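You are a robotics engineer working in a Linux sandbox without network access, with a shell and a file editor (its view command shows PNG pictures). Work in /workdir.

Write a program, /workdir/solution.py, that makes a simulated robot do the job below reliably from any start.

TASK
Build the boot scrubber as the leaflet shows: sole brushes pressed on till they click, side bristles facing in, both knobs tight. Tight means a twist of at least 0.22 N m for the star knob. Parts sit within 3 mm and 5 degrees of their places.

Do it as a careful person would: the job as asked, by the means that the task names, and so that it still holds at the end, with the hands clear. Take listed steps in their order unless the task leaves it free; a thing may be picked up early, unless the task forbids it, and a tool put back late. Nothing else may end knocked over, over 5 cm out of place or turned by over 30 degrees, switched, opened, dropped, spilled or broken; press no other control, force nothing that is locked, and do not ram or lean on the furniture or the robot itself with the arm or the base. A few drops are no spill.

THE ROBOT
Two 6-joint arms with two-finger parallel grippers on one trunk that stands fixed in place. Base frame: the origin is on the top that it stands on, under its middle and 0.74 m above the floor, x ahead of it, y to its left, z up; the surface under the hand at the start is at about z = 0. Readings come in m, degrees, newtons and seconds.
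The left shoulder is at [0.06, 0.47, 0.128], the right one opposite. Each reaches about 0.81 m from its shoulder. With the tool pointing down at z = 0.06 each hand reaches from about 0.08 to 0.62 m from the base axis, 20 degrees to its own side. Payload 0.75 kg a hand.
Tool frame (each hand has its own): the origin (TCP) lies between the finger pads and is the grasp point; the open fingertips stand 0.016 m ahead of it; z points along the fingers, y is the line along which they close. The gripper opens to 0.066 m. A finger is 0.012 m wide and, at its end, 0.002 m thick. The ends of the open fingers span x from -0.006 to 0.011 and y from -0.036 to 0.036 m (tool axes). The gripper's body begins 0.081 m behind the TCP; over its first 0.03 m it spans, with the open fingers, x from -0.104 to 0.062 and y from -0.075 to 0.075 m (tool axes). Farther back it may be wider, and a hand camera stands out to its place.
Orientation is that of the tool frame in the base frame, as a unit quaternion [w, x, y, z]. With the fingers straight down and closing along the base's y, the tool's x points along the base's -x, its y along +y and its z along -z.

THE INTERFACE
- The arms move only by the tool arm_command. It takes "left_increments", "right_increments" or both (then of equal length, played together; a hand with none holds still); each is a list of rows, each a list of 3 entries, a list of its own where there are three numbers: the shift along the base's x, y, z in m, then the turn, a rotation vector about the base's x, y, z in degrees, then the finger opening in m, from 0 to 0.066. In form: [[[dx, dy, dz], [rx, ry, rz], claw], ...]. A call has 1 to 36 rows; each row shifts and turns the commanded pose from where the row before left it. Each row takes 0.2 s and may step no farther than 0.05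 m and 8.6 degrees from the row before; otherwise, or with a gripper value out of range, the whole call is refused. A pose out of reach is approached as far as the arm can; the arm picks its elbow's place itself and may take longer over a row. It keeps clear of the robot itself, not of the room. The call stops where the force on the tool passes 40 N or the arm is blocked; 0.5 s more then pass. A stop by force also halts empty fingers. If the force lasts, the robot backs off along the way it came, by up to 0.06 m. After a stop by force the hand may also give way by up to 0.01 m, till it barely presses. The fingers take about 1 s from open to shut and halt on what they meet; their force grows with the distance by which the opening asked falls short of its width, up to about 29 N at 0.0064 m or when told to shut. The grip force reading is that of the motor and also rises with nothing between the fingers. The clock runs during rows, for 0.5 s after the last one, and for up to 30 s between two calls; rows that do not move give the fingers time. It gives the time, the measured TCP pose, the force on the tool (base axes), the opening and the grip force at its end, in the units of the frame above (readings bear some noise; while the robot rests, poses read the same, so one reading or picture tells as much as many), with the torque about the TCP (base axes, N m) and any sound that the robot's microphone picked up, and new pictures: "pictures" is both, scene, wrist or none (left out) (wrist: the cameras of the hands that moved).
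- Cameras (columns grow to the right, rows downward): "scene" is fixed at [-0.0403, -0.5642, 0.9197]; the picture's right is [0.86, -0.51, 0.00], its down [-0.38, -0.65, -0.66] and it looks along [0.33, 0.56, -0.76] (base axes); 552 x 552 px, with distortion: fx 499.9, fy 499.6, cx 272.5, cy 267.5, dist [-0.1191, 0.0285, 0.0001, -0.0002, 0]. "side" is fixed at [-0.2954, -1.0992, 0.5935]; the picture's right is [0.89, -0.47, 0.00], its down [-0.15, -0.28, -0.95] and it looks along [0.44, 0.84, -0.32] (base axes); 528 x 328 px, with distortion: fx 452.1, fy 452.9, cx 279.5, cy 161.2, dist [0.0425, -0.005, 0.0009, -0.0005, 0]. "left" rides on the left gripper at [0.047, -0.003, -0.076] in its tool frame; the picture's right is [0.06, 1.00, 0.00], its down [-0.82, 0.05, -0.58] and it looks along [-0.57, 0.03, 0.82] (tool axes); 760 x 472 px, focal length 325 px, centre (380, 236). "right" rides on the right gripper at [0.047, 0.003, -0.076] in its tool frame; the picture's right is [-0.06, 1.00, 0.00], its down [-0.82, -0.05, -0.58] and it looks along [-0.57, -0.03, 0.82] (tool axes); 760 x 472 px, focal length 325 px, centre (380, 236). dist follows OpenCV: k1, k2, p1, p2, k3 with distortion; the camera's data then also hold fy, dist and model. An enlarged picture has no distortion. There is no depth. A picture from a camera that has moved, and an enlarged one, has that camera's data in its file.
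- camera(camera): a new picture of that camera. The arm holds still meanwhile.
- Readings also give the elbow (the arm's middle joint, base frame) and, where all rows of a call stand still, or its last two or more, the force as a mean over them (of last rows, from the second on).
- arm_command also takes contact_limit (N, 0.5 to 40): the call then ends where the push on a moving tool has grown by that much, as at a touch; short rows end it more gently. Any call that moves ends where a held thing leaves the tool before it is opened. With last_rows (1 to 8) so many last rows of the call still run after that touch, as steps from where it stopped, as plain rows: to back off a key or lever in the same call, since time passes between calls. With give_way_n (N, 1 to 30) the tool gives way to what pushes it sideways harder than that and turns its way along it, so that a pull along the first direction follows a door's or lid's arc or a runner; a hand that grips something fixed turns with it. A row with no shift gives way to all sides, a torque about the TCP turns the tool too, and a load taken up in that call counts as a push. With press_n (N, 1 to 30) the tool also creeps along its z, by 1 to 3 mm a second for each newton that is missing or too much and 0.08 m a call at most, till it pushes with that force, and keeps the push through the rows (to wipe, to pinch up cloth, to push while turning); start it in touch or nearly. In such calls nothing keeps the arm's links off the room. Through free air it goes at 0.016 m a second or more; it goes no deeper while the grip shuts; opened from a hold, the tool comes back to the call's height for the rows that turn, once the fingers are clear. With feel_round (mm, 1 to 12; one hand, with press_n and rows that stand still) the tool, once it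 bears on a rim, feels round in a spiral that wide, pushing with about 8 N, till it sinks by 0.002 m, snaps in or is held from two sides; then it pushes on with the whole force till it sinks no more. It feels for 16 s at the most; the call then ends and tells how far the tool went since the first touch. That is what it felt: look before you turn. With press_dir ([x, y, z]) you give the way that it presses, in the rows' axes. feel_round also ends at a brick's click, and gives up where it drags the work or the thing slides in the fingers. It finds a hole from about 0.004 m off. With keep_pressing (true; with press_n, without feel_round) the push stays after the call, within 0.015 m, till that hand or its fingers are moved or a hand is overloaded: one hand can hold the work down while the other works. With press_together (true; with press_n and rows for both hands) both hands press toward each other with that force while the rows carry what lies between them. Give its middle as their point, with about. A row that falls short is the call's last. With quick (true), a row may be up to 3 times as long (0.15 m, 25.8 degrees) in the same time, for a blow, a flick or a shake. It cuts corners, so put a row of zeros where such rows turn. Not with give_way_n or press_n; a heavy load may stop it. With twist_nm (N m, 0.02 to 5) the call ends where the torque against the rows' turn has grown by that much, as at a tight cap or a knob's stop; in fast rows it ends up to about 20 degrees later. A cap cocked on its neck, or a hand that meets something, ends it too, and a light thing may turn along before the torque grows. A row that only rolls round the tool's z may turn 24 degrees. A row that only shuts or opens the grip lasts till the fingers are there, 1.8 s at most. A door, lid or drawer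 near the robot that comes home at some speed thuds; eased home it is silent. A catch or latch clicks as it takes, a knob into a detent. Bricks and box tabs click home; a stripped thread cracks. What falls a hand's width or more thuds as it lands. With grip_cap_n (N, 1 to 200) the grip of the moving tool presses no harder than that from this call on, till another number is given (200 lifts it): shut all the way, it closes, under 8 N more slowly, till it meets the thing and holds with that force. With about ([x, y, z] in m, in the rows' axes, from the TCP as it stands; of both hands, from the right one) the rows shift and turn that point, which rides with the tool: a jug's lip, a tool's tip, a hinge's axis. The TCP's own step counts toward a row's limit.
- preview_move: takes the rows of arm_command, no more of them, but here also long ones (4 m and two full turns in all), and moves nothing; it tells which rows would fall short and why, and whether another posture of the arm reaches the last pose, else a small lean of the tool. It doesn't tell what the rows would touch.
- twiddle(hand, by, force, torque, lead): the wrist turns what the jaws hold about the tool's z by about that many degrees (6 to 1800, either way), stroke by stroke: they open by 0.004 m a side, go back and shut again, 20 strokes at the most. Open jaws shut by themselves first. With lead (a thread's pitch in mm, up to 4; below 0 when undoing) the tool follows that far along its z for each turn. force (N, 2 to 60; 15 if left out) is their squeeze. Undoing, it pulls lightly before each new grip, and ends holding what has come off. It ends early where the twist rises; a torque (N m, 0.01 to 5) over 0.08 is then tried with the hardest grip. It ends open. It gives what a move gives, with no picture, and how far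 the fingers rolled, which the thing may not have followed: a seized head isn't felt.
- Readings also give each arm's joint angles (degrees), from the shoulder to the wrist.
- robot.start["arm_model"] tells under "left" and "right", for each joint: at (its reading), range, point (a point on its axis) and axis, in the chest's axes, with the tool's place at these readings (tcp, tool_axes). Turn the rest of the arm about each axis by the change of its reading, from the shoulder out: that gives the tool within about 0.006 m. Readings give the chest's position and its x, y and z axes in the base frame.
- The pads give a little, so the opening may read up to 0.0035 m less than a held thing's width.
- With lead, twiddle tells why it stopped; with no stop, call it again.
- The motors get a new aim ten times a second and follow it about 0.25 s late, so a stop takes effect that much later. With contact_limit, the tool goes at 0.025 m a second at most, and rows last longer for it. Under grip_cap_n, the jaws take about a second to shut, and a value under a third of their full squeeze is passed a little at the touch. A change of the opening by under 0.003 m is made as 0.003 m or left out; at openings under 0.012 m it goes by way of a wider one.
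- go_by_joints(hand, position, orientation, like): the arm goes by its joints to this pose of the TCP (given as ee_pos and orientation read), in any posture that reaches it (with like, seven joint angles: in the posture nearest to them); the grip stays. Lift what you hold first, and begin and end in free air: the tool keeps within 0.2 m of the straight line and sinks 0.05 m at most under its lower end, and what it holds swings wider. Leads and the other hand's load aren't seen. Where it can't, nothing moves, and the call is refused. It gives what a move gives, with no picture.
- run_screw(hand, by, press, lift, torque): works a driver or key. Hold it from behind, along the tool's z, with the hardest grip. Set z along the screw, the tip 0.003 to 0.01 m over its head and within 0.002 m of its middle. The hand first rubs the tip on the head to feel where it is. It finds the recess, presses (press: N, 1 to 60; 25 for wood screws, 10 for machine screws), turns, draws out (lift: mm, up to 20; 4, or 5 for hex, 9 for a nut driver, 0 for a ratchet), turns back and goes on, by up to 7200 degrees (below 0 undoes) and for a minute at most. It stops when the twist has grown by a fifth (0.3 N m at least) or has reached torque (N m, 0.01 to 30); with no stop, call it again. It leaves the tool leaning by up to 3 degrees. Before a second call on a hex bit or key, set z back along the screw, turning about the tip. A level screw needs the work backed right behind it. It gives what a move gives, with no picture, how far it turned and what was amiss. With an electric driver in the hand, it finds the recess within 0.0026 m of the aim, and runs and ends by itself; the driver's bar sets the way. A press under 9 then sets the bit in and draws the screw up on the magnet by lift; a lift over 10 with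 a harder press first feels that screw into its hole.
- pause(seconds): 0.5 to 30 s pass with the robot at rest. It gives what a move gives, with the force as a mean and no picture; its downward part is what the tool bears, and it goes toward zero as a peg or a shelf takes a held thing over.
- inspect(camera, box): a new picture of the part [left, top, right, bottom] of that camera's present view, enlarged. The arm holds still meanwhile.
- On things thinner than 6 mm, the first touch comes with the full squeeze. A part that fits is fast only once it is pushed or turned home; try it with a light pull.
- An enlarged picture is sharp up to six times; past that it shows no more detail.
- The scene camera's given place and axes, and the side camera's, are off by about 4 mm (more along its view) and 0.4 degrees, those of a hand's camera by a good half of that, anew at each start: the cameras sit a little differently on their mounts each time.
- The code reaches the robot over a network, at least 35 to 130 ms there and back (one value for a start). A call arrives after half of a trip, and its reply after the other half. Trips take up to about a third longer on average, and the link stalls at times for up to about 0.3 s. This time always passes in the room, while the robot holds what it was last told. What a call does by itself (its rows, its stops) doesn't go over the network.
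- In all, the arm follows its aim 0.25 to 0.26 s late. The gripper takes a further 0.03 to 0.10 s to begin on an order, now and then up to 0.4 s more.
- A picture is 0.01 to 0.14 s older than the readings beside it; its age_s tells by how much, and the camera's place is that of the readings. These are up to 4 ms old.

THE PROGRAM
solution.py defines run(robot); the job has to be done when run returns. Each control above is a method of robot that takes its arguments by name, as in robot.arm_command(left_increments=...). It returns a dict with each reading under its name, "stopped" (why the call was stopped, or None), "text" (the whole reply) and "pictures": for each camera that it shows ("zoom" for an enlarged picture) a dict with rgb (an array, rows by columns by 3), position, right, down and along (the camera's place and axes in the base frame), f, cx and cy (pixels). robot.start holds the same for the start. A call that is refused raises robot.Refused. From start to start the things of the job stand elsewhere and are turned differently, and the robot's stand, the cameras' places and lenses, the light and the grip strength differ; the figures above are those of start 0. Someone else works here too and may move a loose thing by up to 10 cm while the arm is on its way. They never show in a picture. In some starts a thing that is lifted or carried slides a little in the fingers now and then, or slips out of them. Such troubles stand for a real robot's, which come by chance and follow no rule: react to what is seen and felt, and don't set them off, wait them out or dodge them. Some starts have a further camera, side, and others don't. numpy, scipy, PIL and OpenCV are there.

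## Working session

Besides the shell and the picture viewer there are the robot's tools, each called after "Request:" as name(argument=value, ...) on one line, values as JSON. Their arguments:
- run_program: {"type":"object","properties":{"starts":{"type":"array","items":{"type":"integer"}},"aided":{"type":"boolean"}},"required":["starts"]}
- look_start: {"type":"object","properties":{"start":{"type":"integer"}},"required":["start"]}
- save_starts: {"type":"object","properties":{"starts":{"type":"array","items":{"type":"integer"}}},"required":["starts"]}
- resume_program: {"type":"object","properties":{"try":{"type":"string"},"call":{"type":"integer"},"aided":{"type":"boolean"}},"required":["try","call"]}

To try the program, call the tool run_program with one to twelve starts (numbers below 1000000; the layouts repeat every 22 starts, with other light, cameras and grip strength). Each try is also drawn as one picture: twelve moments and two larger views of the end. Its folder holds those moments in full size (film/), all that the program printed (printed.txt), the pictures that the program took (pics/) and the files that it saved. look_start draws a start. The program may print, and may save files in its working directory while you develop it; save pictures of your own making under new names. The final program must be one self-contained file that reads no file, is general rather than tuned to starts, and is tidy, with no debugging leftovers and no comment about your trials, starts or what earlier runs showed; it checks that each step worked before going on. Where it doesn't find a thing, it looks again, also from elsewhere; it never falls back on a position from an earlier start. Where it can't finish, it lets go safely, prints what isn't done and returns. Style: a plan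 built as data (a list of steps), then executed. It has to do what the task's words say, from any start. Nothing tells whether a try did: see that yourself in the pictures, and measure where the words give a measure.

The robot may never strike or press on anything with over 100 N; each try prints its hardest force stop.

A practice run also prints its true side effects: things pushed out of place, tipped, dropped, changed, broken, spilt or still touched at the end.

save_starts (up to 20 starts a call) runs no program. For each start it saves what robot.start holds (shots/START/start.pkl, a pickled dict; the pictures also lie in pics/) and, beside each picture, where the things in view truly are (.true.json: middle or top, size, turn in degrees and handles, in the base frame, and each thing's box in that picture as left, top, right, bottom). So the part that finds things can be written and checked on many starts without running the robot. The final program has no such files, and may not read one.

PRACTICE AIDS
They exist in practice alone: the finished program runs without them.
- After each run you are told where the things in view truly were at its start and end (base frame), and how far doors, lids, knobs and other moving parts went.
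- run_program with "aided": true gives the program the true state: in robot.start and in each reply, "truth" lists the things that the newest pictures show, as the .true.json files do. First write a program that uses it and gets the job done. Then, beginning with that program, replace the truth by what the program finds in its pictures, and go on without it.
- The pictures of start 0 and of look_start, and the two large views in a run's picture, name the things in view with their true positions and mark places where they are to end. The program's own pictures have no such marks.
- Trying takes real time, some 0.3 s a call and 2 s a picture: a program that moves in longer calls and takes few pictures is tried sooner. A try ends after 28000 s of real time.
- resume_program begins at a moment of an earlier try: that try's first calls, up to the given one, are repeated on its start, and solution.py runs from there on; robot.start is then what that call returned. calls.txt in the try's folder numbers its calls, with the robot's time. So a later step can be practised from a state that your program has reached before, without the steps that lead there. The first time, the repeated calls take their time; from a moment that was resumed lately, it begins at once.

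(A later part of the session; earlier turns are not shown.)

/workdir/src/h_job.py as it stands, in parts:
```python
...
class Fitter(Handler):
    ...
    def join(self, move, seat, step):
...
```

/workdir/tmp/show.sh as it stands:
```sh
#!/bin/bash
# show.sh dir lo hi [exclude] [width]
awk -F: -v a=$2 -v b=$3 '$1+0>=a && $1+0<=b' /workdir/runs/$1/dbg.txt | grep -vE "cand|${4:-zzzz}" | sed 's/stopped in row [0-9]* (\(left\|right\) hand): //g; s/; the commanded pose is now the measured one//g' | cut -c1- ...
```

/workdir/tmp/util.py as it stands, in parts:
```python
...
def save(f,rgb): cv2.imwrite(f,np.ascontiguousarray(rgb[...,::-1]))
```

```bash
cd /workdir; tmp/show.sh 038_start49 56 120 "in step|route|preview|sight|plan|stage" 170;  tmp/show.sh 038_start49 215 240 "in step|route|preview|sight|plan|stage" 170; ls runs/038_start49/*.jpg | tr '\n' ' '
```

```text
56:136 seek yellow sole brush <291.9 293.7 8.1|y-179.7 t0.1>
56:136 seek side brush <268.3 -115.8 32.2|y169.7 t0.3>
56:136 seek side brush <251.9 -202.9 32.9|y169.6 t0.6>
56:136 seek black sole brush <290.6 466.9 22.5|y-37.6 t86.1>
56:136 seek black sole brush <291.6 357.2 7.1|y-179.8 t0.3>
56:136 seek star knob <501.7 497.2 -2.6|y88.3 t0.5>
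56:136 seek star knob <404.9 416.9 7.3|y142.7 t0.6>
56:136 seek board <330.8 358.2 0.4|y-179.8 t0.1>
56:136 seek mud bar <480.5 148.7 7.6|y-2.6 t1.2>
56:136 KEPT 0 step
57:136 frame 0.683 [-0.10 -0.12 0.00 -0.00 0.00 -0.00]
63:163 seek yellow sole brush <291.0 293.8 8.9|y-179.8 t0.1>
63:163 ground 0.00837 [8.71 8.73 9.00 9.03] <291.0 293.8 8.4|y-179.8 t0.1>
65:171 pre <291.0 293.5 8.8|y-179.7 t0.1> (0.714 0.837 0.902) [0.03 -0.27 0.32 0.01 0.04 0.11]
68:177 at grip [-0.23 -0.18 0.73 -1.95 -0.41 -7.34] [0.10 -0.70 2.20]
69:178 shut 0.0313 0.032 [0.80 -0.70 3.50] [0.02 0.01 -1.22 0.22 0.09 0.42]
70:180 lifted 0.0313 [-0.40 0.50 -2.40]
70:180 KEPT 0 seat step
71:180 frame 0.693 [-0.35 -0.45 0.01 -0.01 0.01 0.00]
72:183    ! arm_command the held thing left the tool the held thing left the tool (stopped in row 5 (left hand))
72:183 trouble the left arm was stopped: the held thing left the tool
72:183 SETBACK the part isn't held as it should be
76:189 KEPT 0 step
77:189 frame 0.674 [0.09 0.10 0.01 -0.01 0.01 -0.00]
79:189 seek yellow sole brush <273.5 259.0 9.3|y173.3 t1.4>
83:200 seek yellow sole brush <271.7 260.6 8.0|y174.7 t0.0>
83:200 ground 0 [7.97 7.98 8.06 8.07] <271.7 260.6 8.0|y174.7 t0.0>
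86:211 pre <271.6 260.2 8.4|y174.7 t0.0> (0.603 0.681 0.791) [-0.08 -0.44 0.41 -0.05 0.02 0.07]
89:216 at grip [-0.13 -0.08 0.26 -1.77 0.21 -2.31] [0.70 0.10 1.40]
90:218 shut 0.0313 0.032 [-1.30 -0.60 5.80] [0.03 -0.01 -0.65 0.10 0.12 0.13]
91:220 lifted 0.0313 [-0.40 -0.40 -2.30]
91:220 KEPT 0 seat step
92:220 frame 0.69 [0.22 0.37 -0.00 0.00 -0.01 0.00]
97:228 measure (0.921 0.663 0.789) [0.22 0.36 0.09 0.12 -0.13 0.06] (0.631 0.857) [1.09 -0.10 0.33 -0.70 2.02 0.39]
100:234 over [0.19 0.42 15.9 0.05 0.06 0.10]
101:236 lower 5 [-0.11 -0.12 4.15 -0.26 -0.12 -0.05] [-0.60 0.30 0.70] 0.0313
103:239 press 16 [0.09 -0.75 1.82 -0.69 -0.50 -0.14] [-0.50 -0.20 15.3] 0
104:242 press 30 [0.55 -0.79 -1.69 -1.57 -0.92 -0.45] [-1.70 2.70 24.8] 0
105:244 press 30 [0.65 -0.72 -1.75 -1.71 -0.70 -0.45] [-4.20 6.80 34.0] 0
106:247 press 30 [0.65 -0.72 -1.75 -1.71 -0.70 -0.45] [-1.10 2.20 32.4] 0
107:250 eased [-0.01 0.25 -1.46 -1.37 -0.56 -0.34] [2.20 -5.00 -2.40] 0
109:251 frame 0.586 [-0.55 -0.50 0.02 -0.01 0.01 -0.01]
115:257 measure (0.929 0.656 0.754) [0.89 0.90 0.07 0.19 -0.15 0.04] (0.587 0.867) [-0.16 0.44 -2.36 -0.45 -0.31 -0.16]
118:263 over [0.28 -1.04 17.1 -0.38 -0.05 0.32]
119:264 lower 5 [0.09 -0.03 5.11 -0.14 0.14 -0.07] [-0.10 -1.00 0.40] 0.0313
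217:437 over [-0.18 -0.53 16.1 0.12 -0.10 -0.21]
218:439 lower 5 [0.54 0.61 5.04 0.02 -0.13 0.21] [0.60 -0.30 0.70] 0.0313
220:443 press 16 [0.84 0.13 -0.24 -0.20 -0.17 0.13] [-0.70 2.70 13.9] 0
221:445    ! arm_command None heard: snap (heard)
221:445 press 30 [1.03 0.59 -3.17 -0.74 -0.56 0.18] [-5.10 7.00 25.6] 1
222:448 eased [1.06 0.55 -3.14 -0.08 -0.17 0.15] [2.50 -6.10 8.20] 1
223:450 let go <303.1 115.6 5.3|y-178.9 t0.4> [0.10 0.60 -0.20] 1
224:452    ! arm_command None heard: pop (heard)
230:466    ! arm_command None heard: snap (heard)
238:488 measure (0.778 0.848 0.667) [0.11 -0.48 -0.87 -0.17 -0.39 0.21] (0.602 0.902 0.917) [0.05 -1.30 1.04 0.08 0.24 0.16]
238:488 SEAT yellow sole brush 0.843 [-0.47 0.50 -0.98 0.04 0.43 -0.05]
238:488 KEPT 1 step
239:488 frame 0.667 [0.21 0.21 0.00 0.01 0.00 -0.01]
runs/038_start49/s063_yello.jpg runs/038_start49/s065_pre.jpg runs/038_start49/s083_yello.jpg runs/038_start49/s086_pre.jpg runs/038_start49/s097_hover.jpg runs/038_start49/s115_hover.jpg runs/038_start49/s133_hover.jpg runs/038_start49/s151_hover.jpg runs/038_start49/s169_hover.jpg runs/038_start49/s200_yello.jpg runs/038_start49/s203_pre.jpg runs/038_start49/s214_hover.jpg runs/038_start49/s238_hover.jpg runs/038_start49/s245_black.jpg runs/038_start49/s247_pre.jpg runs/038_start49/s258_hover.jpg runs/038_start49/s276_hover.jpg runs/038_start49/s295_hover.jpg runs/038_start49/s302_black.jpg runs/038_start49/s313_pre.jpg runs/038_start49/s331_black.jpg runs/038_start49/s333_pre.jpg runs/038_start49/s344_hover.jpg runs/038_start49/s361_hover.jpg runs/038_start49/s368_mudb.jpg runs/038_start49/s371_pre.jpg runs/038_start49/s382_hover.jpg runs/038_start49/s404_hover.jpg runs/038_start49/s412_side.jpg runs/038_start49/s414_pre.jpg runs/038_start49/s432_side.jpg runs/038_start49/s434_pre.jpg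 runs/038_start49/s450_side.jpg runs/038_start49/s454_pre.jpg runs/038_start49/s465_hover.jpg runs/038_start49/s483_hover.jpg 
```

```bash
cd /workdir; tmp/show.sh 038_start58 120 157 "in step|route|preview|sight|plan|stage" 170; tmp/show.sh 038_start58 192 212 "in step|route|preview|sight|plan|stage" 170; ls runs/038_start58/*.jpg | tr '\n' ' '
```

```text
120:285 KEPT 0 step
121:285 frame 0.631 [-0.80 -0.73 0.01 -0.04 0.01 0.03]
123:285 seek yellow sole brush <358.9 120.2 10.5|y178.7 t1.7>
123:285 seek black sole brush None
127:294 seek yellow sole brush <351.9 118.3 11.9|y-179.5 t0.2>
127:294 ground 0.00804 [11.6 11.6 12.2 12.2] <351.8 118.1 8.2|y-179.6 t0.3>
129:299 pre <354.9 114.8 8.6|y-179.5 t0.3> (0.369 0.323 0.815) [3.07 -3.34 0.32 0.01 -0.02 0.05]
132:305 at grip [0.43 -0.23 -0.06 0.86 2.25 -0.95] [0.00 -1.00 2.60]
133:307 shut 0.0335 0.032 [0.30 -0.60 8.60] [-0.43 -0.14 -0.15 0.06 0.13 0.05]
134:309 lifted 0.0335 [-0.80 0.90 -3.90]
134:309 KEPT 0 seat step
135:309 frame 0.683 [-0.13 -0.14 -0.00 -0.00 -0.01 0.02]
140:313 measure (0.593 0.685 0.583) [-0.54 -0.80 -0.20 0.19 -0.02 -0.12] (0.433 0.909) [0.96 1.16 -7.85 0.09 -0.46 0.92]
143:320 over [-0.23 -0.84 16.4 -0.07 0.05 0.14]
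144:321 lower 5 [0.77 0.54 6.80 -0.06 -0.29 -0.10] [1.40 -0.70 5.30] 0.0335
146:325 press 16 [2.18 0.73 1.66 -0.28 -0.64 -0.22] [0.50 1.80 15.1] 0
147:328    ! arm_command None heard: snap (heard)
147:328 press 30 [3.29 1.01 -13.8 -1.29 -1.47 -0.34] [-4.50 8.10 38.2] 1
148:330 eased [2.88 1.52 -13.6 -2.08 -2.06 -0.23] [7.50 -8.10 1.60] 1
149:332 let go <352.6 113.2 -5.8|y-179.9 t2.8> [1.30 -1.50 3.10] 1
157:351 measure (0.745 0.769 0.707) [-1.83 -1.03 -1.10 0.03 -0.05 -0.37] (0.37 0.741 0.835) [-1.60 -2.45 5.54 -1.74 -3.07 -0.23]
157:351 SEAT yellow sole brush 0.678 [-2.23 2.82 -7.22 0.30 -5.02 -0.12]
157:351 KEPT 1 step
192:426 lifted 0.0311 [0.50 0.80 -2.80]
192:426 KEPT 1 seat step
193:426 frame 0.699 [-0.06 -0.09 0.00 -0.00 0.00 0.00]
198:433 measure (0.865 0.692 0.651) [0.19 -0.64 -0.15 0.06 0.16 -0.08] (0.785 0.889) [0.94 -0.13 -0.58 1.16 -0.42 -0.54]
201:439 over [0.53 0.76 15.2 -0.11 0.23 -0.17]
202:440 lower 5 [0.40 0.50 4.20 -0.01 -0.32 -0.18] [0.80 -1.40 0.90] 0.0311
204:444 press 16 [1.31 -0.69 -0.15 -0.35 -0.44 -0.07] [-2.30 2.10 15.7] 1
205:447 press 30 [2.19 -0.30 -3.29 -1.49 -1.93 0.17] [-2.80 3.00 29.0] 1
206:449 press 30 [2.19 -0.29 -3.28 -1.60 -1.94 0.17] [-2.90 3.00 30.5] 1
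207:452 press 30 [2.19 -0.29 -3.28 -1.60 -1.94 0.17] [-4.30 2.70 29.5] 1
208:454 eased [1.64 0.46 -2.83 -1.71 -1.38 0.29] [4.70 -3.00 0.80] 1
210:456 frame 0.61 [-0.07 0.45 -0.00 -0.01 0.00 0.15]
runs/038_start58/s063_yello.jpg runs/038_start58/s065_pre.jpg runs/038_start58/s085_yello.jpg runs/038_start58/s087_pre.jpg runs/038_start58/s105_yello.jpg runs/038_start58/s107_pre.jpg runs/038_start58/s127_yello.jpg runs/038_start58/s129_pre.jpg runs/038_start58/s140_hover.jpg runs/038_start58/s157_hover.jpg runs/038_start58/s164_black.jpg runs/038_start58/s166_pre.jpg runs/038_start58/s185_black.jpg runs/038_start58/s187_pre.jpg runs/038_start58/s198_hover.jpg runs/038_start58/s216_hover.jpg runs/038_start58/s234_hover.jpg runs/038_start58/s312_black.jpg runs/038_start58/s356_pre.jpg runs/038_start58/s424_black.jpg runs/038_start58/s426_pre.jpg runs/038_start58/s444_black.jpg runs/038_start58/s446_pre.jpg runs/038_start58/s464_black.jpg runs/038_start58/s466_pre.jpg runs/038_start58/s477_hover.jpg runs/038_start58/s487_hover.jpg runs/038_start58/s496_hover.jpg runs/038_start58/s505_hover.jpg runs/038_start58/s514_hover.jpg runs/038_start58/s535_black.jpg runs/038_start58/s537_pre.jpg runs/038_start58/s548_hover.jpg runs/038_start58/s558_hover.jpg runs/038_start58/s568_hover.jpg runs/038_start58/s578_hover.jpg 
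```

```bash
cd /workdir; tmp/show.sh 038_start58 471 490 "in step|route|preview|sight|plan|stage" 170; python - <<'E'
from PIL import Image
ims=[Image.open(f'runs/038_start58/{n}') for n in ('s127_yello.jpg','s140_hover.jpg','s477_hover.jpg')]
print([i.size for i in ims])
W=max(i.width for i in ims); H=sum(i.height for i in ims)
o=Image.new('RGB',(W,H)); y=0
for i in ims: o.paste(i,(0,y)); y+=i.height
o.save('tmp/v.png')
E
```

```text
471:894 lifted 0.0311 [-0.60 0.70 -3.40]
471:894 KEPT 1 seat step
472:894 frame 0.643 [-0.06 -0.09 0.00 0.00 -0.01 -0.00]
477:901 measure (0.589 0.642 0.746) [-0.80 -0.09 -0.37 0.11 -0.05 -0.06] (0.544 0.909) [-2.61 -0.07 -1.22 -1.46 -0.20 -0.30]
478:904    ! arm_command None heard: pop (heard)
479:906    ! arm_command the force on the tool passed its limit at 46 N (the readings are from after the stop) the force on the tool passed its limit at 46 N (the reading
479:906 trouble the left arm was stopped: the force on the tool passed its limit at 46 N (the readings are from after the stop)
481:907 frame 0.569 [-0.05 -0.18 -0.00 0.04 -0.01 0.03]
487:913 measure (0.572 0.625 0.669) [-0.65 0.03 0.04 0.14 0.04 -0.12] (0.608 0.913) [0.92 0.66 -4.47 -0.61 2.58 -0.00]
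488:916    ! arm_command the force on the tool passed its limit at 43 N (the readings are from after the stop) the force on the tool passed its limit at 43 N (the reading
488:916 trouble the left arm was stopped: the force on the tool passed its limit at 43 N (the readings are from after the stop)
490:917 frame 0.552 [-0.03 0.04 0.00 0.02 0.00 0.01]
[(840, 420), (1520, 552), (1520, 552)]
```

View /workdir/tmp/v.png

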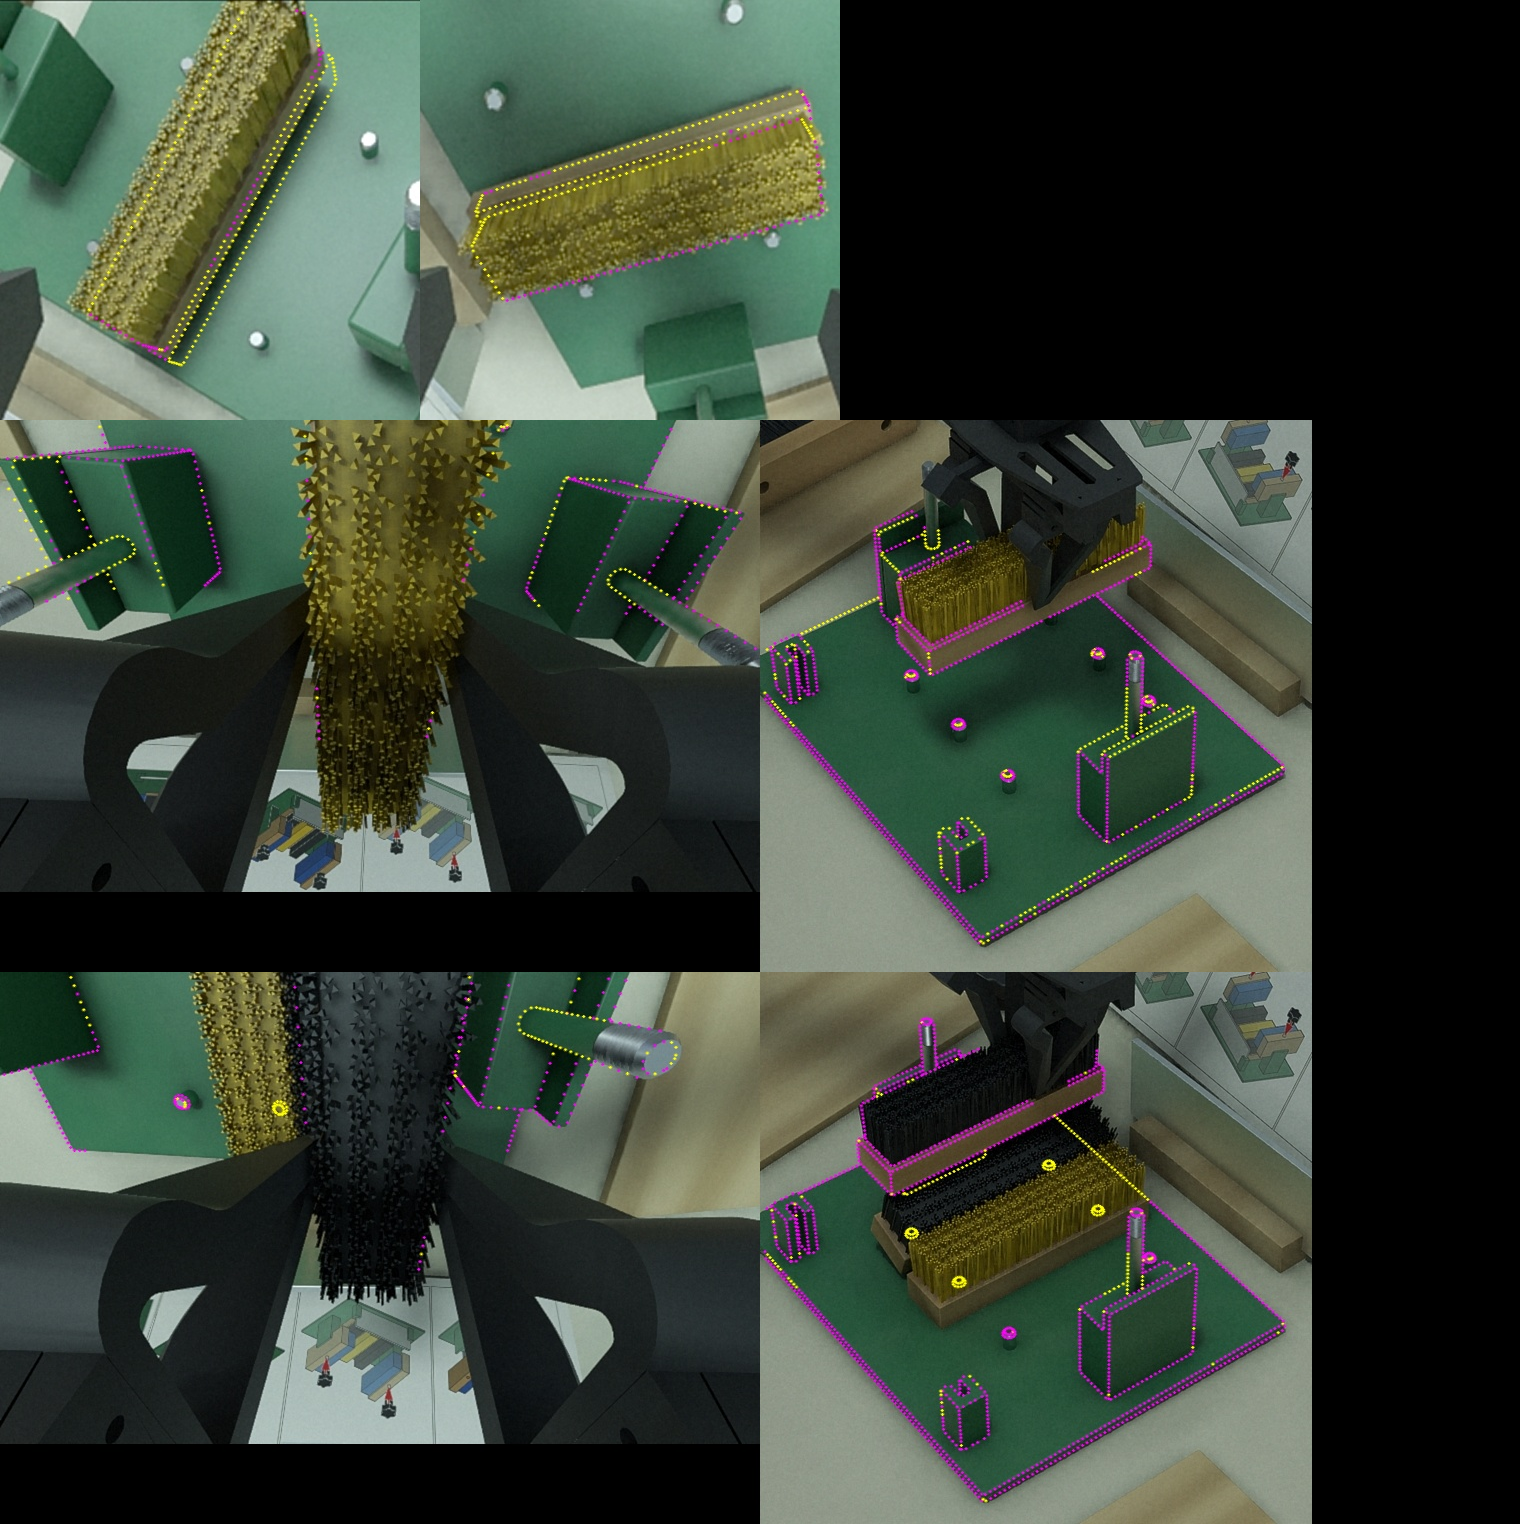

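```bash
cd /workdir; cat > tmp/t61.py <<'E'
import re,glob,sys
for d in sorted(glob.glob('runs/02[3-9]*')+glob.glob('runs/03*')):
    try: L=[l.rstrip() for l in open(d+'/dbg.txt') if 'cand' not in l]
    except: continue
    for i,l in enumerate(L):
        if '! arm_command the held thing left' in l:
            lift=[j for j in range(i) if ' lifted ' in L[j] or ' shut ' in L[j]]
            what=[x for x in L[:i] if ' pre <' in x]
            kind=[x for x in L[:i] if ' seek ' in x or 'perched' in x]
            nxt=[x for x in L[i:i+60] if (' seek ' in x or 'perched' in x)][:2]
            dt=int(l.split()[0].split(':')[1])-int(L[lift[-1]].split()[0].split(':')[1]) if lift else -1
            print(d[5:], l.split()[0], 'dt',dt, ' '.join(what[-1].split()[2:4]) if what else '', '|', ' ; '.join(' '.join(x.split()[2:]) for x in nxt)[:130])
E
python tmp/t61.py; cat tmp/r1.txt | tail -n +24
```

```text
030_start33 2 frame 2 scene None -> <275.0 113.1 -1.9|y-5.8 t0.4>
030_start33 266 mud bar 7 scene <439.4 101.3 8.4|y-7.2 t1.9> -> None
030_start33 done 29
030_start38 done 27
038_start63 done 21
```

```bash
cd /workdir; sed -n 130,387p src/b_vision.py
```

```text
    return depth, paint


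# ---------------------------------------------------------------- pictures

def ramp(value, low, high):
    return np.clip((value - low) / (high - low), 0, 1)


def camera_pose(picture):
    axes = np.stack([picture["right"], picture["down"], picture["along"]], 1)
    return pose(picture["position"], Rotation.from_matrix(axes).as_matrix())


def table_colour(picture):
    """The colour that a camera gives the bare table: that of the brighter, nearly grey spots in the middle of the top."""
    view = View(picture, camera_pose(picture), np.ones(3), None)
    pixels = view.project(grid((0.14, 0.5), (-0.27, 0.55), 0.005))
    colours = pick(cv2.blur(np.float32(view.rgb), (5, 5)), pixels[view.shows(pixels)]) + 4
    grey = colours[(np.abs(np.log(colours / colours[:, 1:2])) < 0.28).all(1) & (colours[:, 1] > 50)]
    return np.median(grey[grey[:, 1] >= np.median(grey[:, 1])], axis=0) * (0.995, 1, 1.012)


class View:
    """A picture with its camera's pose, and for each pixel how well it suits each paint."""

    def __init__(self, picture, camera, white, slack):
        self.camera, self.rgb, self.slack = camera, picture["rgb"], slack
        self.f, self.centre = picture["f"], np.array([picture["cx"], picture["cy"]]) - 0.5
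        self.size = np.array(self.rgb.shape[1::-1])
        self.blind = np.zeros(self.rgb.shape[:2], np.float32)
        light = (self.rgb.astype(np.float32) + 4) / np.float32(white)
        self.tone = cv2.GaussianBlur(light, (0, 0), 0.7)
        red, green, blue = cv2.split(np.log(cv2.GaussianBlur(light, (0, 0), 1.0)))
        a, b = red - green, blue - green
        hue, strength = np.degrees(np.arctan2(-b, a)) % 360, np.hypot(a, b)

        def hued(low, high, least):
            return ramp(hue, low - 4, low + 4) * ramp(hue, high + 4, high - 4) * ramp(strength, least / 2, least * 1.5)

        black = ramp(green, -0.6, -0.85) * ramp(a - b + 0.42 * (green + 0.85), 0.04, -0.04) * ramp(strength, 0.46, 0.32)
        yellow = hued(70, 98, 0.32) * (1 - black)
        wood = ramp(a - b, 0.08, 0.18) * ramp(a, -0.02, 0.03) * (1 - yellow) * (1 - black)
        steel = ramp(a - b, 0.2, 0.08) * ramp(strength, 0.36, 0.2) * ramp(green, -1.5, -1.0)
        shine = ramp(b - a, 0.02, 0.08) * ramp(strength, 0.3, 0.2) * ramp(green, -0.8, -0.5)
        sheen = ramp(b - a, 0.04, 0.1) * ramp(strength, 0.3, 0.2) * ramp(green, -0.15, -0.35)
        dent = cv2.morphologyEx(green, cv2.MORPH_BLACKHAT, np.ones((int(0.07 * self.f) | 1,) * 2))
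        self.paints = [hued(130, 188, 0.2), wood, yellow, hued(212, 275, 0.36), black, steel, shine,
                       ramp(dent, 0.25, 0.55), np.minimum(steel + wood, 1), np.maximum(black, sheen)]

    def without(self, things, margin=4):
        """The same view, blind where these things are."""
        other, step = copy.copy(self), 4
        columns, rows = (np.arange(step / 2 - 0.5, size, step) for size in self.size)
        rays = self.rays(np.stack(np.meshgrid(columns, rows), -1)).reshape(-1, 3)
        hit = np.isfinite(cast(things, self.camera[:3, 3], rays)[0]).reshape(len(rows), -1)
        hit = cv2.resize(np.float32(hit), tuple(self.size.tolist()), interpolation=cv2.INTER_NEAREST)
        other.blind = np.maximum(self.blind, cv2.dilate(hit, np.ones((2 * margin + 1,) * 2)))
        return other

    def seen_from(self, camera, slack=None):
        other = copy.copy(self)
        other.camera, other.slack = camera, slack or self.slack
        return other

    def project(self, points, camera=None):
        local = carry(inv(self.camera if camera is None else camera), points)
        return self.f * local[..., :2] / np.maximum(local[..., 2:], 1e-3) + self.centre

    def rays(self, pixels):
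        flat = (np.asarray(pixels, float) - self.centre) / self.f
        return np.concatenate([flat, np.ones(flat.shape[:-1] + (1,))], -1) @ self.camera[:3, :3].T

    def on_level(self, pixels, height):
        rays, eye = self.rays(pixels), self.camera[:3, 3]
        return eye + rays * (height - eye[2]) / np.minimum(rays[..., 2:], -1e-3)

    def shows(self, pixels):
        inside = ((pixels > 2) & (pixels < self.size - 3)).all(-1)
        return inside & (pick(self.blind, pixels) < 0.5)


def pick(image, pixels, border=cv2.BORDER_REPLICATE):
    """The image's values at these pixels."""
    flat = np.asarray(pixels, np.float32).reshape(-1, 2)
    padded = np.vstack([flat, np.zeros((-len(flat) % 512 + 512, 2), np.float32)]).reshape(-1, 512, 2)
    values = cv2.remap(image, padded, None, cv2.INTER_LINEAR, borderMode=border)
    return values.reshape((-1,) + image.shape[2:])[:len(flat)].reshape(pixels.shape[:-1] + image.shape[2:])


# ---------------------------------------------------------------- fitting shapes to pictures

class Edges:
    """The edges of a shape that a view should show, each with the likeliest edges found across it."""

    def __init__(self, view, shape, place, others=(), reach=8):
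        self.view, eye = view, view.camera[:3, 3]
        points, steps, left, right, sharp, paint, ragged = shape.outline
        to_eye = carry(inv(place), eye) - points
        sees_left, sees_right = (left * to_eye).sum(1) > 0, (right * to_eye).sum(1) > 0
        depth, pixels = (carry(place, points) - eye) @ view.camera[:3, 2], view.project(carry(place, points))
        along = view.project(carry(place, points + steps)) - pixels
        outward = view.project(carry(place, points + 0.5 * MM * unit(left + right))) - pixels
        normals = unit(along) @ [[0, 1], [-1, 0]]
        normals *= np.sign((outward * normals).sum(1))[:, None]
        index = np.flatnonzero(((sees_left ^ sees_right) | (sees_left & sees_right & sharp)) & (depth > 0.01) &
                               view.shows(pixels + 3 * normals) & view.shows(pixels - 3 * normals))
        rays = view.rays(np.vstack([pixels[index] + side * normals[index] for side in (0, -1, 1)]))
        sight, seen = (v.reshape(3, -1) for v in cast([(shape, place), *others], eye, rays))
        keep = (sight[0] > depth[index] - 0.5 * MM) & (seen[1] == paint[index])
        keep &= (ragged[index] < FUZZY) | (seen[1] != seen[2])
        self.index, self.inner, self.outer = index[keep], seen[1][keep], seen[2][keep]
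        self.points, self.pixels, self.normals = points[self.index], pixels[self.index], normals[self.index]
        self.fuzzy = (ragged[self.index] >= FUZZY) & (self.inner != BLACK)
        self.ragged = (ragged * view.f / depth)[self.index]
        self.share = np.minimum(1.0, np.linalg.norm(along[self.index], axis=1) / 6)
        self.search(reach)

    def search(self, reach, most=3, band=4):
        view, count = self.view, len(self.index)
        self.found, self.score = np.zeros((count, most)), np.zeros((count, most))
        if not count:
            return
        places = np.arange(-reach - band, reach + band + 1)
        lines = self.pixels[:, None] + places[:, None] * self.normals[:, None]
        side = (self.normals @ [[0, 1], [-1, 0]])[:, None]
        tone = sum(pick(view.tone, lines + k * side) for k in (-2, -1, 0, 1, 2)) / 5
        suits = np.zeros(lines.shape[:2])
        for paint in np.unique(self.inner):
            own = self.inner == paint
            suits[own] = sum(pick(view.paints[paint], lines[own] + k * side[own]) for k in (-3, 0, 3)) / 3
        fading = np.maximum(-np.gradient(cv2.GaussianBlur(suits, (7, 1), 1.5), axis=1), 0)
        slope = np.where(self.fuzzy[:, None], fading, np.linalg.norm(np.gradient(tone, axis=1), axis=2))
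        contrast = slope / np.where(self.fuzzy[:, None], 1.0, tone.mean(2) + 0.25)
        total, k = np.cumsum(suits, axis=1), np.arange(band + 1, len(places) - band)
        inside, outside = (total[:, k - 2] - total[:, k - band - 1]) / (band - 1), (total[:, k + band] - total[:, k + 1]) / (band - 1)
        alike = (self.inner == self.outer)[:, None]
        gate = np.where(alike, 0.5 * np.minimum(inside, outside), np.maximum(inside - outside, 0.25 * inside))
        peak = (slope[:, k] >= slope[:, k - 1]) & (slope[:, k] > slope[:, k + 1])
        score = peak * gate * ramp(contrast[:, k], 0.015, 0.09) * view.shows(lines[:, k])
        bend = slope[:, k - 1] - 2 * slope[:, k] + slope[:, k + 1]
        exact = places[k] + (slope[:, k - 1] - slope[:, k + 1]) / (2 * np.minimum(bend, -1e-9)) * peak
        best = np.argsort(-score, axis=1)[:, :most]
        self.found, self.score = np.take_along_axis(exact, best, 1), np.take_along_axis(score, best, 1)

    def moved(self, place, camera=None):
        """How far each edge point has moved across its edge, in pixels, with the thing and camera at these poses."""
        return ((self.view.project(carry(place, self.points), camera) - self.pixels) * self.normals).sum(1)

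    def slopes(self, place, camera):
        """How those distances grow with small steps of the thing (six columns) and of the camera (six more)."""
        points = carry(place, self.points)
        local = carry(inv(camera), points)
        flat = (self.normals * local[:, :2]).sum(1) / local[:, 2]
        way = (np.c_[self.normals, -flat] * self.view.f / local[:, 2:]) @ camera[:3, :3].T
        return np.c_[way, np.cross(points - place[:3, 3], way), -way, -np.cross(points - camera[:3, 3], way)]

    def pull(self, moved, blur):
        """Each point's distance from the edge that it probably belongs to, its weight, and how well it matches."""
        spread = np.hypot(blur, self.ragged)[:, None]
        gap = self.found - moved[:, None]
        like = self.score * np.exp(-0.5 * (gap / spread) ** 2)
        match = like.sum(1)
        return (like * gap).sum(1) / (match + 1e-9), self.share * match / (match + 0.1) / spread[:, 0] ** 2, match


class Fit:
    """The pose of a shape that best suits some views, each of whose cameras may be off by its slack.

    doubt: how far the guess may be off, in mm and degrees, along the given axes; reaches: how far to look for edges, in mm.
    """

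    def __init__(self, shape, guess, views, doubt, others=(), reaches=(10, 5, 2.5, 1.2), axes=np.eye(4)):
        self.place, self.cameras = guess, [v.camera for v in views]
        firmness = np.diag(np.concatenate([spread(*doubt)] + [spread(*v.slack) for v in views]) ** -2)
        both = np.kron(np.eye(2), axes[:3, :3])
        firmness[:6, :6] = both @ firmness[:6, :6] @ both.T
        for reach in reaches:
            spans = [int(np.clip(reach * MM * v.f / np.linalg.norm(c[:3, 3] - guess[:3, 3]), 3, 40))
                     for v, c in zip(views, self.cameras)]
            self.edges = [Edges(v.seen_from(c), shape, self.place, others, span) for v, c, span in zip(views, self.cameras, spans)]
            for blur in np.geomspace(0.5, 0.125, 5):
                away = np.concatenate([offset(self.place, guess)] + [offset(c, v.camera) for c, v in zip(self.cameras, views)])
                normal, drive, matches = firmness.copy(), -firmness @ away, []
                for k, (edges, camera) in enumerate(zip(self.edges, self.cameras)):
                    gap, weight, match = edges.pull(edges.moved(self.place, camera), max(blur * spans[k], 0.6))
                    weight = weight * np.where((edges.inner == edges.outer) & (reach > 6), 0.1, 1.0)
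                    slopes, own = edges.slopes(self.place, camera), np.r_[0:6, 6 * k + 6:6 * k + 12]
                    normal[np.ix_(own, own)] += slopes.T @ (weight[:, None] * slopes)
                    drive[own] += slopes.T @ (weight * gap)
                    matches.append(ramp(match, 0.03, 0.4))
                step = np.linalg.solve(normal, drive).reshape(-1, 6)
                self.place = nudged(self.place, step[0])
                self.cameras = [nudged(c, s) for c, s in zip(self.cameras, step[1:])]
        self.covariance = np.linalg.inv(normal)[:6, :6]
        shares = [e.share * (e.inner != e.outer) for e in self.edges]
        self.qualities = [share @ match / (share.sum() + 5) for share, match in zip(shares, matches)]
        self.quality = np.concatenate(shares) @ np.concatenate(matches) / (np.concatenate(shares).sum() + 5)


def spread(mm, degrees):
    """Six standard deviations from one or three in mm and one or three in degrees."""
    return np.r_[np.broadcast_to(mm, 3) * MM, np.radians(np.broadcast_to(degrees, 3))]


def cover(shape, poses, spots, views, halo=None):
    """For each pose shifted by each spot, the area that the views show in the shape's own paints, less that in others.

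    With a halo (a distance), a paint counts for less where there is more of it around.
    """
    scores, (points, areas, paints) = np.zeros((len(poses), len(spots))), shape.skin
    for view in views:
        to_eye = view.camera[:3, 3] - spots - poses[0][:3, 3]
        local_spots, proofs = np.float32(carry(inv(view.camera), spots)), {}
        for paint in set(paints):
            most = {WOOD: 1 if halo else 0.1, STEEL: 0.1, GLOSS: 0, HOLE: 0, SHINE: 3}.get(paint, 1)
            proof = np.minimum((4 if paint == SHINE else 2) * view.paints[paint] - 1, most)
            if halo and most > 0.1:
                width = int(2 * halo * view.f / np.linalg.norm(to_eye, axis=1).mean()) * 2 + 1
                proof -= 0.9 * cv2.blur(view.paints[paint] * (1 - view.blind), (width, width)) * view.paints[paint]
            proofs[paint] = proof * (1 - view.blind)
        for k, place in enumerate(poses):
            facing = unit(to_eye) @ (areas @ place[:3, :3].T).T
            for paint, proof in proofs.items():
                own = (paints == paint) & (facing.max(0) > 0)
                local = local_spots[:, None] + np.float32(carry(place, points[own]) @ view.camera[:3, :3])
                pixels = view.f * local[..., :2] / np.maximum(local[..., 2:], 1e-3) + np.float32(view.centre)
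                scores[k] += (pick(proof, pixels, cv2.BORDER_CONSTANT) * np.maximum(facing[:, own], 0)).sum(1)
    return scores


def grid(xs, ys, step):
    x, y = np.meshgrid(*(np.arange(low, high + step / 2, step) for low, high in (xs, ys)))
    return np.c_[x.ravel(), y.ravel(), np.zeros(x.size)]


def sharpen(shape, place, views, step, halo=None):
    """The pose nearby, on the same level, that covers the shape's paints best."""
    for size, degrees in ((step / 2, 4.0), (step / 5, 1.5)):
        poses = [nudged(place, np.radians([0, 0, 0, 0, 0, k * degrees])) for k in range(-2, 3)]
        spots = grid((-2 * size, 2 * size), (-2 * size, 2 * size), size)
        scores = cover(shape, poses, spots, views, halo) * (1 - 0.002 * np.linalg.norm(spots, axis=1) / size)
        k, i = np.unravel_index(scores.argmax(), scores.shape)
        place = pose(spots[i]) @ poses[k]
    return place


def agreement(shape, place, views, paint, others=()):
    """Of the shape's area in this paint: the share that the views bear out, and the share that they can see."""
    points, areas, paints = shape.skin
    points, areas = carry(place, points[paints == paint]), areas[paints == paint] @ place[:3, :3].T
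    right = seen = whole = 0.0
    for view in views:
        eye, pixels = view.camera[:3, 3], view.project(points)
        facing = np.maximum((areas * unit(eye - points)).sum(1), 0) * (cast([(shape, place)], eye, points - eye)[0] > 0.995)
        shown = facing * view.shows(pixels) * (cast(others, eye, points - eye)[0] > 1)
        right, seen, whole = right + shown @ pick(view.paints[paint], pixels), seen + shown.sum(), max(whole, facing.sum())
    return right / (seen + 1e-9), seen / (whole + 1e-9)
```

```bash
cd /workdir; sed -i "s/if '! arm_command the held thing left' in l/if '! arm_command' in l and 'held thing left' in l/" tmp/t61.py; python tmp/t61.py; cat tmp/t58.py; cat tmp/stub_full.py
```

```text
023_start13 314:707 dt 2 <347.8 -101.5 | side brush <348.0 -88.5 23.7|y178.1 t0.9> ; side brush <322.6 -210.8 32.2|y-179.4 t0.8>
028_start9 485:1072 dt 2 <181.0 487.8 | star knob None ; star knob None
030_start30 87:220 dt 4 <522.1 436.3 | yellow sole brush <475.5 283.6 -0.4|y85.4 t1.1> ; yellow sole brush <476.3 284.2 -0.4|y85.7 t0.5>
030_start30 121:294 dt 2 <494.2 307.9 | yellow sole brush <497.5 301.3 19.7|y-100.9 t79.4> ; yellow sole brush <497.9 303.2 16.5|y-100.6 t78.8>
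030_start30 196:455 dt 1 <308.2 501.5 | black sole brush <304.6 501.4 21.4|y-46.9 t85.8> ; black sole brush <338.3 277.7 24.9|y-165.7 t92.0>
030_start30 241:549 dt 9 <372.9 334.6 | black sole brush <322.8 164.4 3.3|y-179.8 t1.5> ; black sole brush <319.9 160.3 9.6|y-178.3 t0.1>
030_start30 335:733 dt 2 <320.8 389.2 | black sole brush <324.7 386.5 5.5|y136.4 t0.3> ; black sole brush <325.4 385.4 5.8|y135.8 t0.4>
030_start32 101:228 dt 4 <294.3 352.0 | black sole brush <335.4 299.5 26.1|y-21.1 t100.9> ; black sole brush <302.4 490.0 20.7|y54.0 t89.5>
030_start32 206:450 dt 2 <306.0 383.9 | black sole brush <296.0 384.0 8.7|y164.4 t0.0> ; black sole brush <298.6 384.6 6.8|y164.3 t0.1>
030_start32 226:482 dt 4 <299.3 384.7 | black sole brush <342.6 291.4 8.5|y169.8 t1.2> ; black sole brush <344.8 292.1 7.0|y171.2 t0.2>
030_start32 474:1023 dt 3 <165.9 -144.7 | side brush <144.6 -85.0 11.9|y-111.2 t89.0> ; side brush <144.0 -80.6 3.1|y-111.6 t89.4>
030_start38 65:168 dt 5 <267.7 371.3 | yellow sole brush <157.6 271.0 20.8|y169.3 t91.1> ; yellow sole brush <156.2 267.6 22.7|y171.1 t90.5>
030_start38 114:243 dt 3 <240.5 364.8 | yellow sole brush <242.5 368.1 6.2|y104.8 t0.3> ; yellow sole brush <239.6 366.2 5.0|y104.6 t0.4>
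030_start38 188:397 dt 2 <305.2 385.8 | black sole brush <308.3 391.3 4.0|y134.3 t0.4> ; black sole brush <516.4 513.7 18.2|y2.8 t92.8>
038_start46 127:301 dt 1 <462.7 479.9 | black sole brush <461.1 478.9 1.8|y165.1 t0.9> ; black sole brush <238.8 346.2 24.2|y-147.2 t91.9>
038_start49 72:183 dt 3 <291.0 293.5 | yellow sole brush <273.5 259.0 9.3|y173.3 t1.4> ; yellow sole brush <271.7 260.6 8.0|y174.7 t0.0>
038_start51 70:193 dt 5 <512.2 345.1 | yellow sole brush <545.8 429.7 22.7|y-173.5 t89.5> ; yellow sole brush <543.3 439.2 18.4|y-173.9 t90.8>
038_start58 74:191 dt 6 <300.8 310.9 | yellow sole brush <349.1 104.9 25.4|y-2.2 t74.3> ; black sole brush None
038_start58 116:277 dt 7 <174.7 160.4 | yellow sole brush <358.9 120.2 10.5|y178.7 t1.7> ; black sole brush None
038_start58 248:519 dt 93 <285.6 398.5 | black sole brush None ; black sole brush None
038_start58 361:667 dt 2 <300.9 470.6 | black sole brush None ; black sole brush None
"""seek regression with the present code and whites"""
import sys,io; sys.path.insert(0,'/workdir/tmp')
from dev import *
import dev
for d in sys.argv[1:]:
    S=Seeks(d); st=unpack(pickle.load(open(f'/workdir/runs/{d}/log.pkl','rb'))); W_={c:table_colour(st['pictures'][c]) for c in ('scene','left','right')}
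    old={}
    for n,r in sorted(S.raw.items()):
        key=tuple(r['white'])
        if key not in old: old[key]='scene' if r['slack'][0]==.3 else 'right' if 'right' not in old.values() else 'left'
        r['white']=W_[old[key]]
    bad=0; tot=0; gone=0
    for k in S.seeks:
        if k['n']>420 and k['after'] is None: continue
        S.cache.clear(); b,t,vs=S.bench(k); dev.LOG=io.StringIO(); b.seek(t,vs,*k['args']); tot+=1
        a,c=k['after'],t.place
        mid=lambda p: carry(p,t.kind.shape.middle)
        if (a is None)!=(c is None) or (a is not None and np.linalg.norm(mid(a)-mid(c))>(.003 if len(vs)==2 and vs[0].slack[0]!=.3 else .008)):
            print(d,k['n'],t.kind.name,len(vs),'scene' if vs[0].slack[0]==.3 else 'hand',fmt(a),'->',fmt(c),flush=True)
    print(d,'done',tot,flush=True)
import sys; sys.path.insert(0,'/workdir/tmp')
from dev import *
import lib
_co=Fitter.carry_out
def co(self,step):
    keep(self,step=PLAN.index(step)); _co(self,step)
Fitter.carry_out=co
def run(robot): guarded(lib.run,robot)
```

```bash
cd /workdir; sed -n 1,130p src/b_vision.py; grep -n "WORK_AREA\|LEAFLET\|TABLE\|NEXT_WORK\|WALL" src/d_kin.py src/a_geom.py
```

```text
# ---------------------------------------------------------------- shapes

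GREEN, WOOD, YELLOW, BLUE, BLACK, STEEL, SHINE, HOLE, GLOSS, PLASTIC = range(10)
NOTHING = -1
FUZZY = 0.5 * MM


class Solid:
    """A convex prism or stump between two level outlines, given in mm; ragged is how far its edges stray."""

    def __init__(self, foot, top, zs, paint, smooth=False, ragged=0.2):
        n = len(foot)
        foot, top = (np.c_[outline, np.full(n, z)] * MM for outline, z in zip((foot, top), zs))
        sides = unit(np.cross(np.roll(foot, -1, 0) - foot, top - foot))
        self.normals = np.vstack([sides, -Z, Z])
        self.levels = np.r_[(sides * foot).sum(1), -foot[0, 2], top[0, 2]]
        self.corners, self.paint, self.ragged = np.vstack([foot, top]), paint, ragged * MM
        self.edges, self.quads = [], []
        for i in range(1, n - 1, 2):
            fan = [0, i, i + 1, (i + 2) % n]
            self.quads += [(foot[fan], -Z), (top[fan], Z)]
        for i in range(n):
            j = (i + 1) % n
            self.quads.append((np.array([foot[i], foot[j], top[j], top[i]]), sides[i]))
            self.edges += [(foot[i], foot[j], i, n, True), (top[i], top[j], i, n + 1, True),
                           (foot[j], top[j], i, j, not smooth)]

    def gap(self, points):
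        """About how far each point lies outside; below zero inside."""
        return (points @ self.normals.T - self.levels).max(-1)

    def entry(self, eye, rays):
        """How far along each ray the solid is entered, infinite where it is missed."""
        rate = rays @ self.normals.T
        reach = (self.levels - self.normals @ eye) / np.where(np.abs(rate) < 1e-12, 1e-12, rate)
        near, far = np.where(rate < 0, reach, -np.inf).max(1), np.where(rate >= 0, reach, np.inf).min(1)
        return np.where((near < far) & (near > 0), near, np.inf)


def oblong(xs, ys):
    (x0, x1), (y0, y1) = sorted(xs), sorted(ys)
    return [(x0, y0), (x1, y0), (x1, y1), (x0, y1)]


def block(xs, ys, zs, paint=NOTHING, top=None, **more):
    return Solid(oblong(xs, ys), oblong(*(top or (xs, ys))), zs, paint, **more)


def rod(x, y, radius, zs, paint=NOTHING, taper=1.0, sides=12, **more):
    angles = np.arange(sides) * 2 * np.pi / sides
    ring = np.c_[np.cos(angles), np.sin(angles)] * radius * 2 / (1 + np.cos(np.pi / sides))
    return Solid(ring + (x, y), ring * taper + (x, y), zs, paint, smooth=True, **more)


class Shape:
    """Solids that make up one thing."""

    def __init__(self, solids, spacing=3.0):
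        self.solids, self.spacing = solids, spacing * MM
        self.corners = np.vstack([s.corners for s in solids])
        self.box = self.corners.min(0), self.corners.max(0)
        self.middle, self.radius = (self.box[0] + self.box[1]) / 2, np.linalg.norm(self.box[1] - self.box[0]) / 2 + MM

    def paint_at(self, points):
        paint = np.full(len(points), NOTHING)
        for solid in self.solids:
            paint[solid.gap(points) <= 0] = solid.paint
        return paint

    def outline(self):
        """Points along the outer edges, each with its step, its two faces' normals, sharpness, paint and raggedness."""
        rows = []
        for solid in self.solids:
            for a, b, left, right, sharp in solid.edges:
                count = max(1, int(np.linalg.norm(b - a) / self.spacing))
                rows += [np.r_[a + share * (b - a), (b - a) / count, solid.normals[left], solid.normals[right],
                               sharp, solid.paint, solid.ragged] for share in (np.arange(count) + 0.5) / count]
        rows = np.array(rows)
        points, left, right, paint = rows[:, :3], rows[:, 6:9], rows[:, 9:12], rows[:, 13]
        on_left, on_right, beyond = (self.paint_at(points + 0.1 * MM * unit(way))
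                                     for way in (left - right, right - left, left + right))
        flush = ((on_left == paint) | (on_right == paint)) & (beyond == NOTHING)
        rows = rows[~flush & ((on_left == NOTHING) | (on_right == NOTHING))]
        return (*np.split(rows[:, :12], 4, axis=1), rows[:, 12] > 0, rows[:, 13].astype(int), rows[:, 14])

    def skin(self):
        """Points spread over the outer faces, each with its outward normal times its area, and its paint."""
        quads = [(quad, normal, np.linalg.norm(np.cross(quad[2] - quad[0], quad[3] - quad[1])) / 2, solid.paint)
                 for solid in self.solids for quad, normal in solid.quads]
        spacing, rows = np.sqrt(sum(quad[2] for quad in quads) / 260), []
        for (a, b, c, d), normal, area, paint in quads:
            across, up = (max(1, round(np.linalg.norm(v) / spacing)) for v in (b - a, d - a))
            rows += [np.r_[(1 - v) * (a + u * (b - a)) + v * (d + u * (c - d)), normal * area / across / up, paint]
                     for u in (np.arange(across) + 0.5) / across for v in (np.arange(up) + 0.5) / up]
        rows = np.array(rows)
        rows = rows[self.paint_at(rows[:, :3] + 0.3 * MM * unit(rows[:, 3:6])) == NOTHING]
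        return rows[:, :3], rows[:, 3:6], rows[:, 6].astype(int)

    def probes(self):
        """Points all over the faces, edges included, to try for collisions."""
        points = []
        for (a, b, c, d), _ in (quad for solid in self.solids for quad in solid.quads):
            u, v = np.meshgrid(*(np.linspace(0, 1, int(np.linalg.norm(side) / (3 * self.spacing)) + 2) for side in (b - a, d - a)))
            u, v = u.reshape(-1, 1), v.reshape(-1, 1)
            points.append((1 - v) * (a + u * (b - a)) + v * (d + u * (c - d)))
        return np.unique(np.vstack(points).round(4), axis=0)

    def gap(self, place, points, far=0.03):
        """About the least distance of these points from the shape at this pose, far at the most."""
        local = carry(inv(place), points)
        local = local[((local > self.box[0] - far) & (local < self.box[1] + far)).all(1)]
        return min(far, *(solid.gap(local).min() for solid in self.solids)) if len(local) else far


def cast(things, eye, rays):
    """Depth and paint of the first of the (shape, pose) pairs that each ray meets."""
    depth, paint = np.full(len(rays), np.inf), np.full(len(rays), NOTHING)
    for shape, place in things:
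        own_eye, own_rays = carry(inv(place), eye), rays @ place[:3, :3]
        near = np.flatnonzero(np.linalg.norm(np.cross(unit(own_rays), shape.middle - own_eye), axis=1) < shape.radius)
        for solid in shape.solids if len(near) else ():
            hit = solid.entry(own_eye, own_rays[near])
            paint[near[hit < depth[near]]] = solid.paint
            depth[near] = np.minimum(depth[near], hit)
    return depth, paint
src/d_kin.py:69:TABLE = Shape([block((-400, 900), (-1100, 700), (-300, 0))])
src/d_kin.py:70:WALL_AND_POLE = Shape([block((-400, 900), (586, 700), (-10, 900)), rod(0, 0, 55, (-10, 120)), block((-150, 30), (-35, 35), (120, 900))])
src/d_kin.py:71:NEXT_WORKPLACE = Shape([block((505, 760), (-1100, -360), (-10, 275), top=((665, 760), (-1100, -360))),
src/d_kin.py:73:LEAFLET = Shape([block((-2, 305), (-213, 213), (-80, 1))])
src/d_kin.py:74:LEAFLET_PRINT = Shape([block(up, across, (0, 0.3), paint) for up, across, paint in (
src/d_kin.py:77:LEAFLET_AREA = (0.47, 0.59), (0.02, 0.20)
src/d_kin.py:78:WORK_AREA = (0.08, 0.68), (-0.29, 0.575)
```

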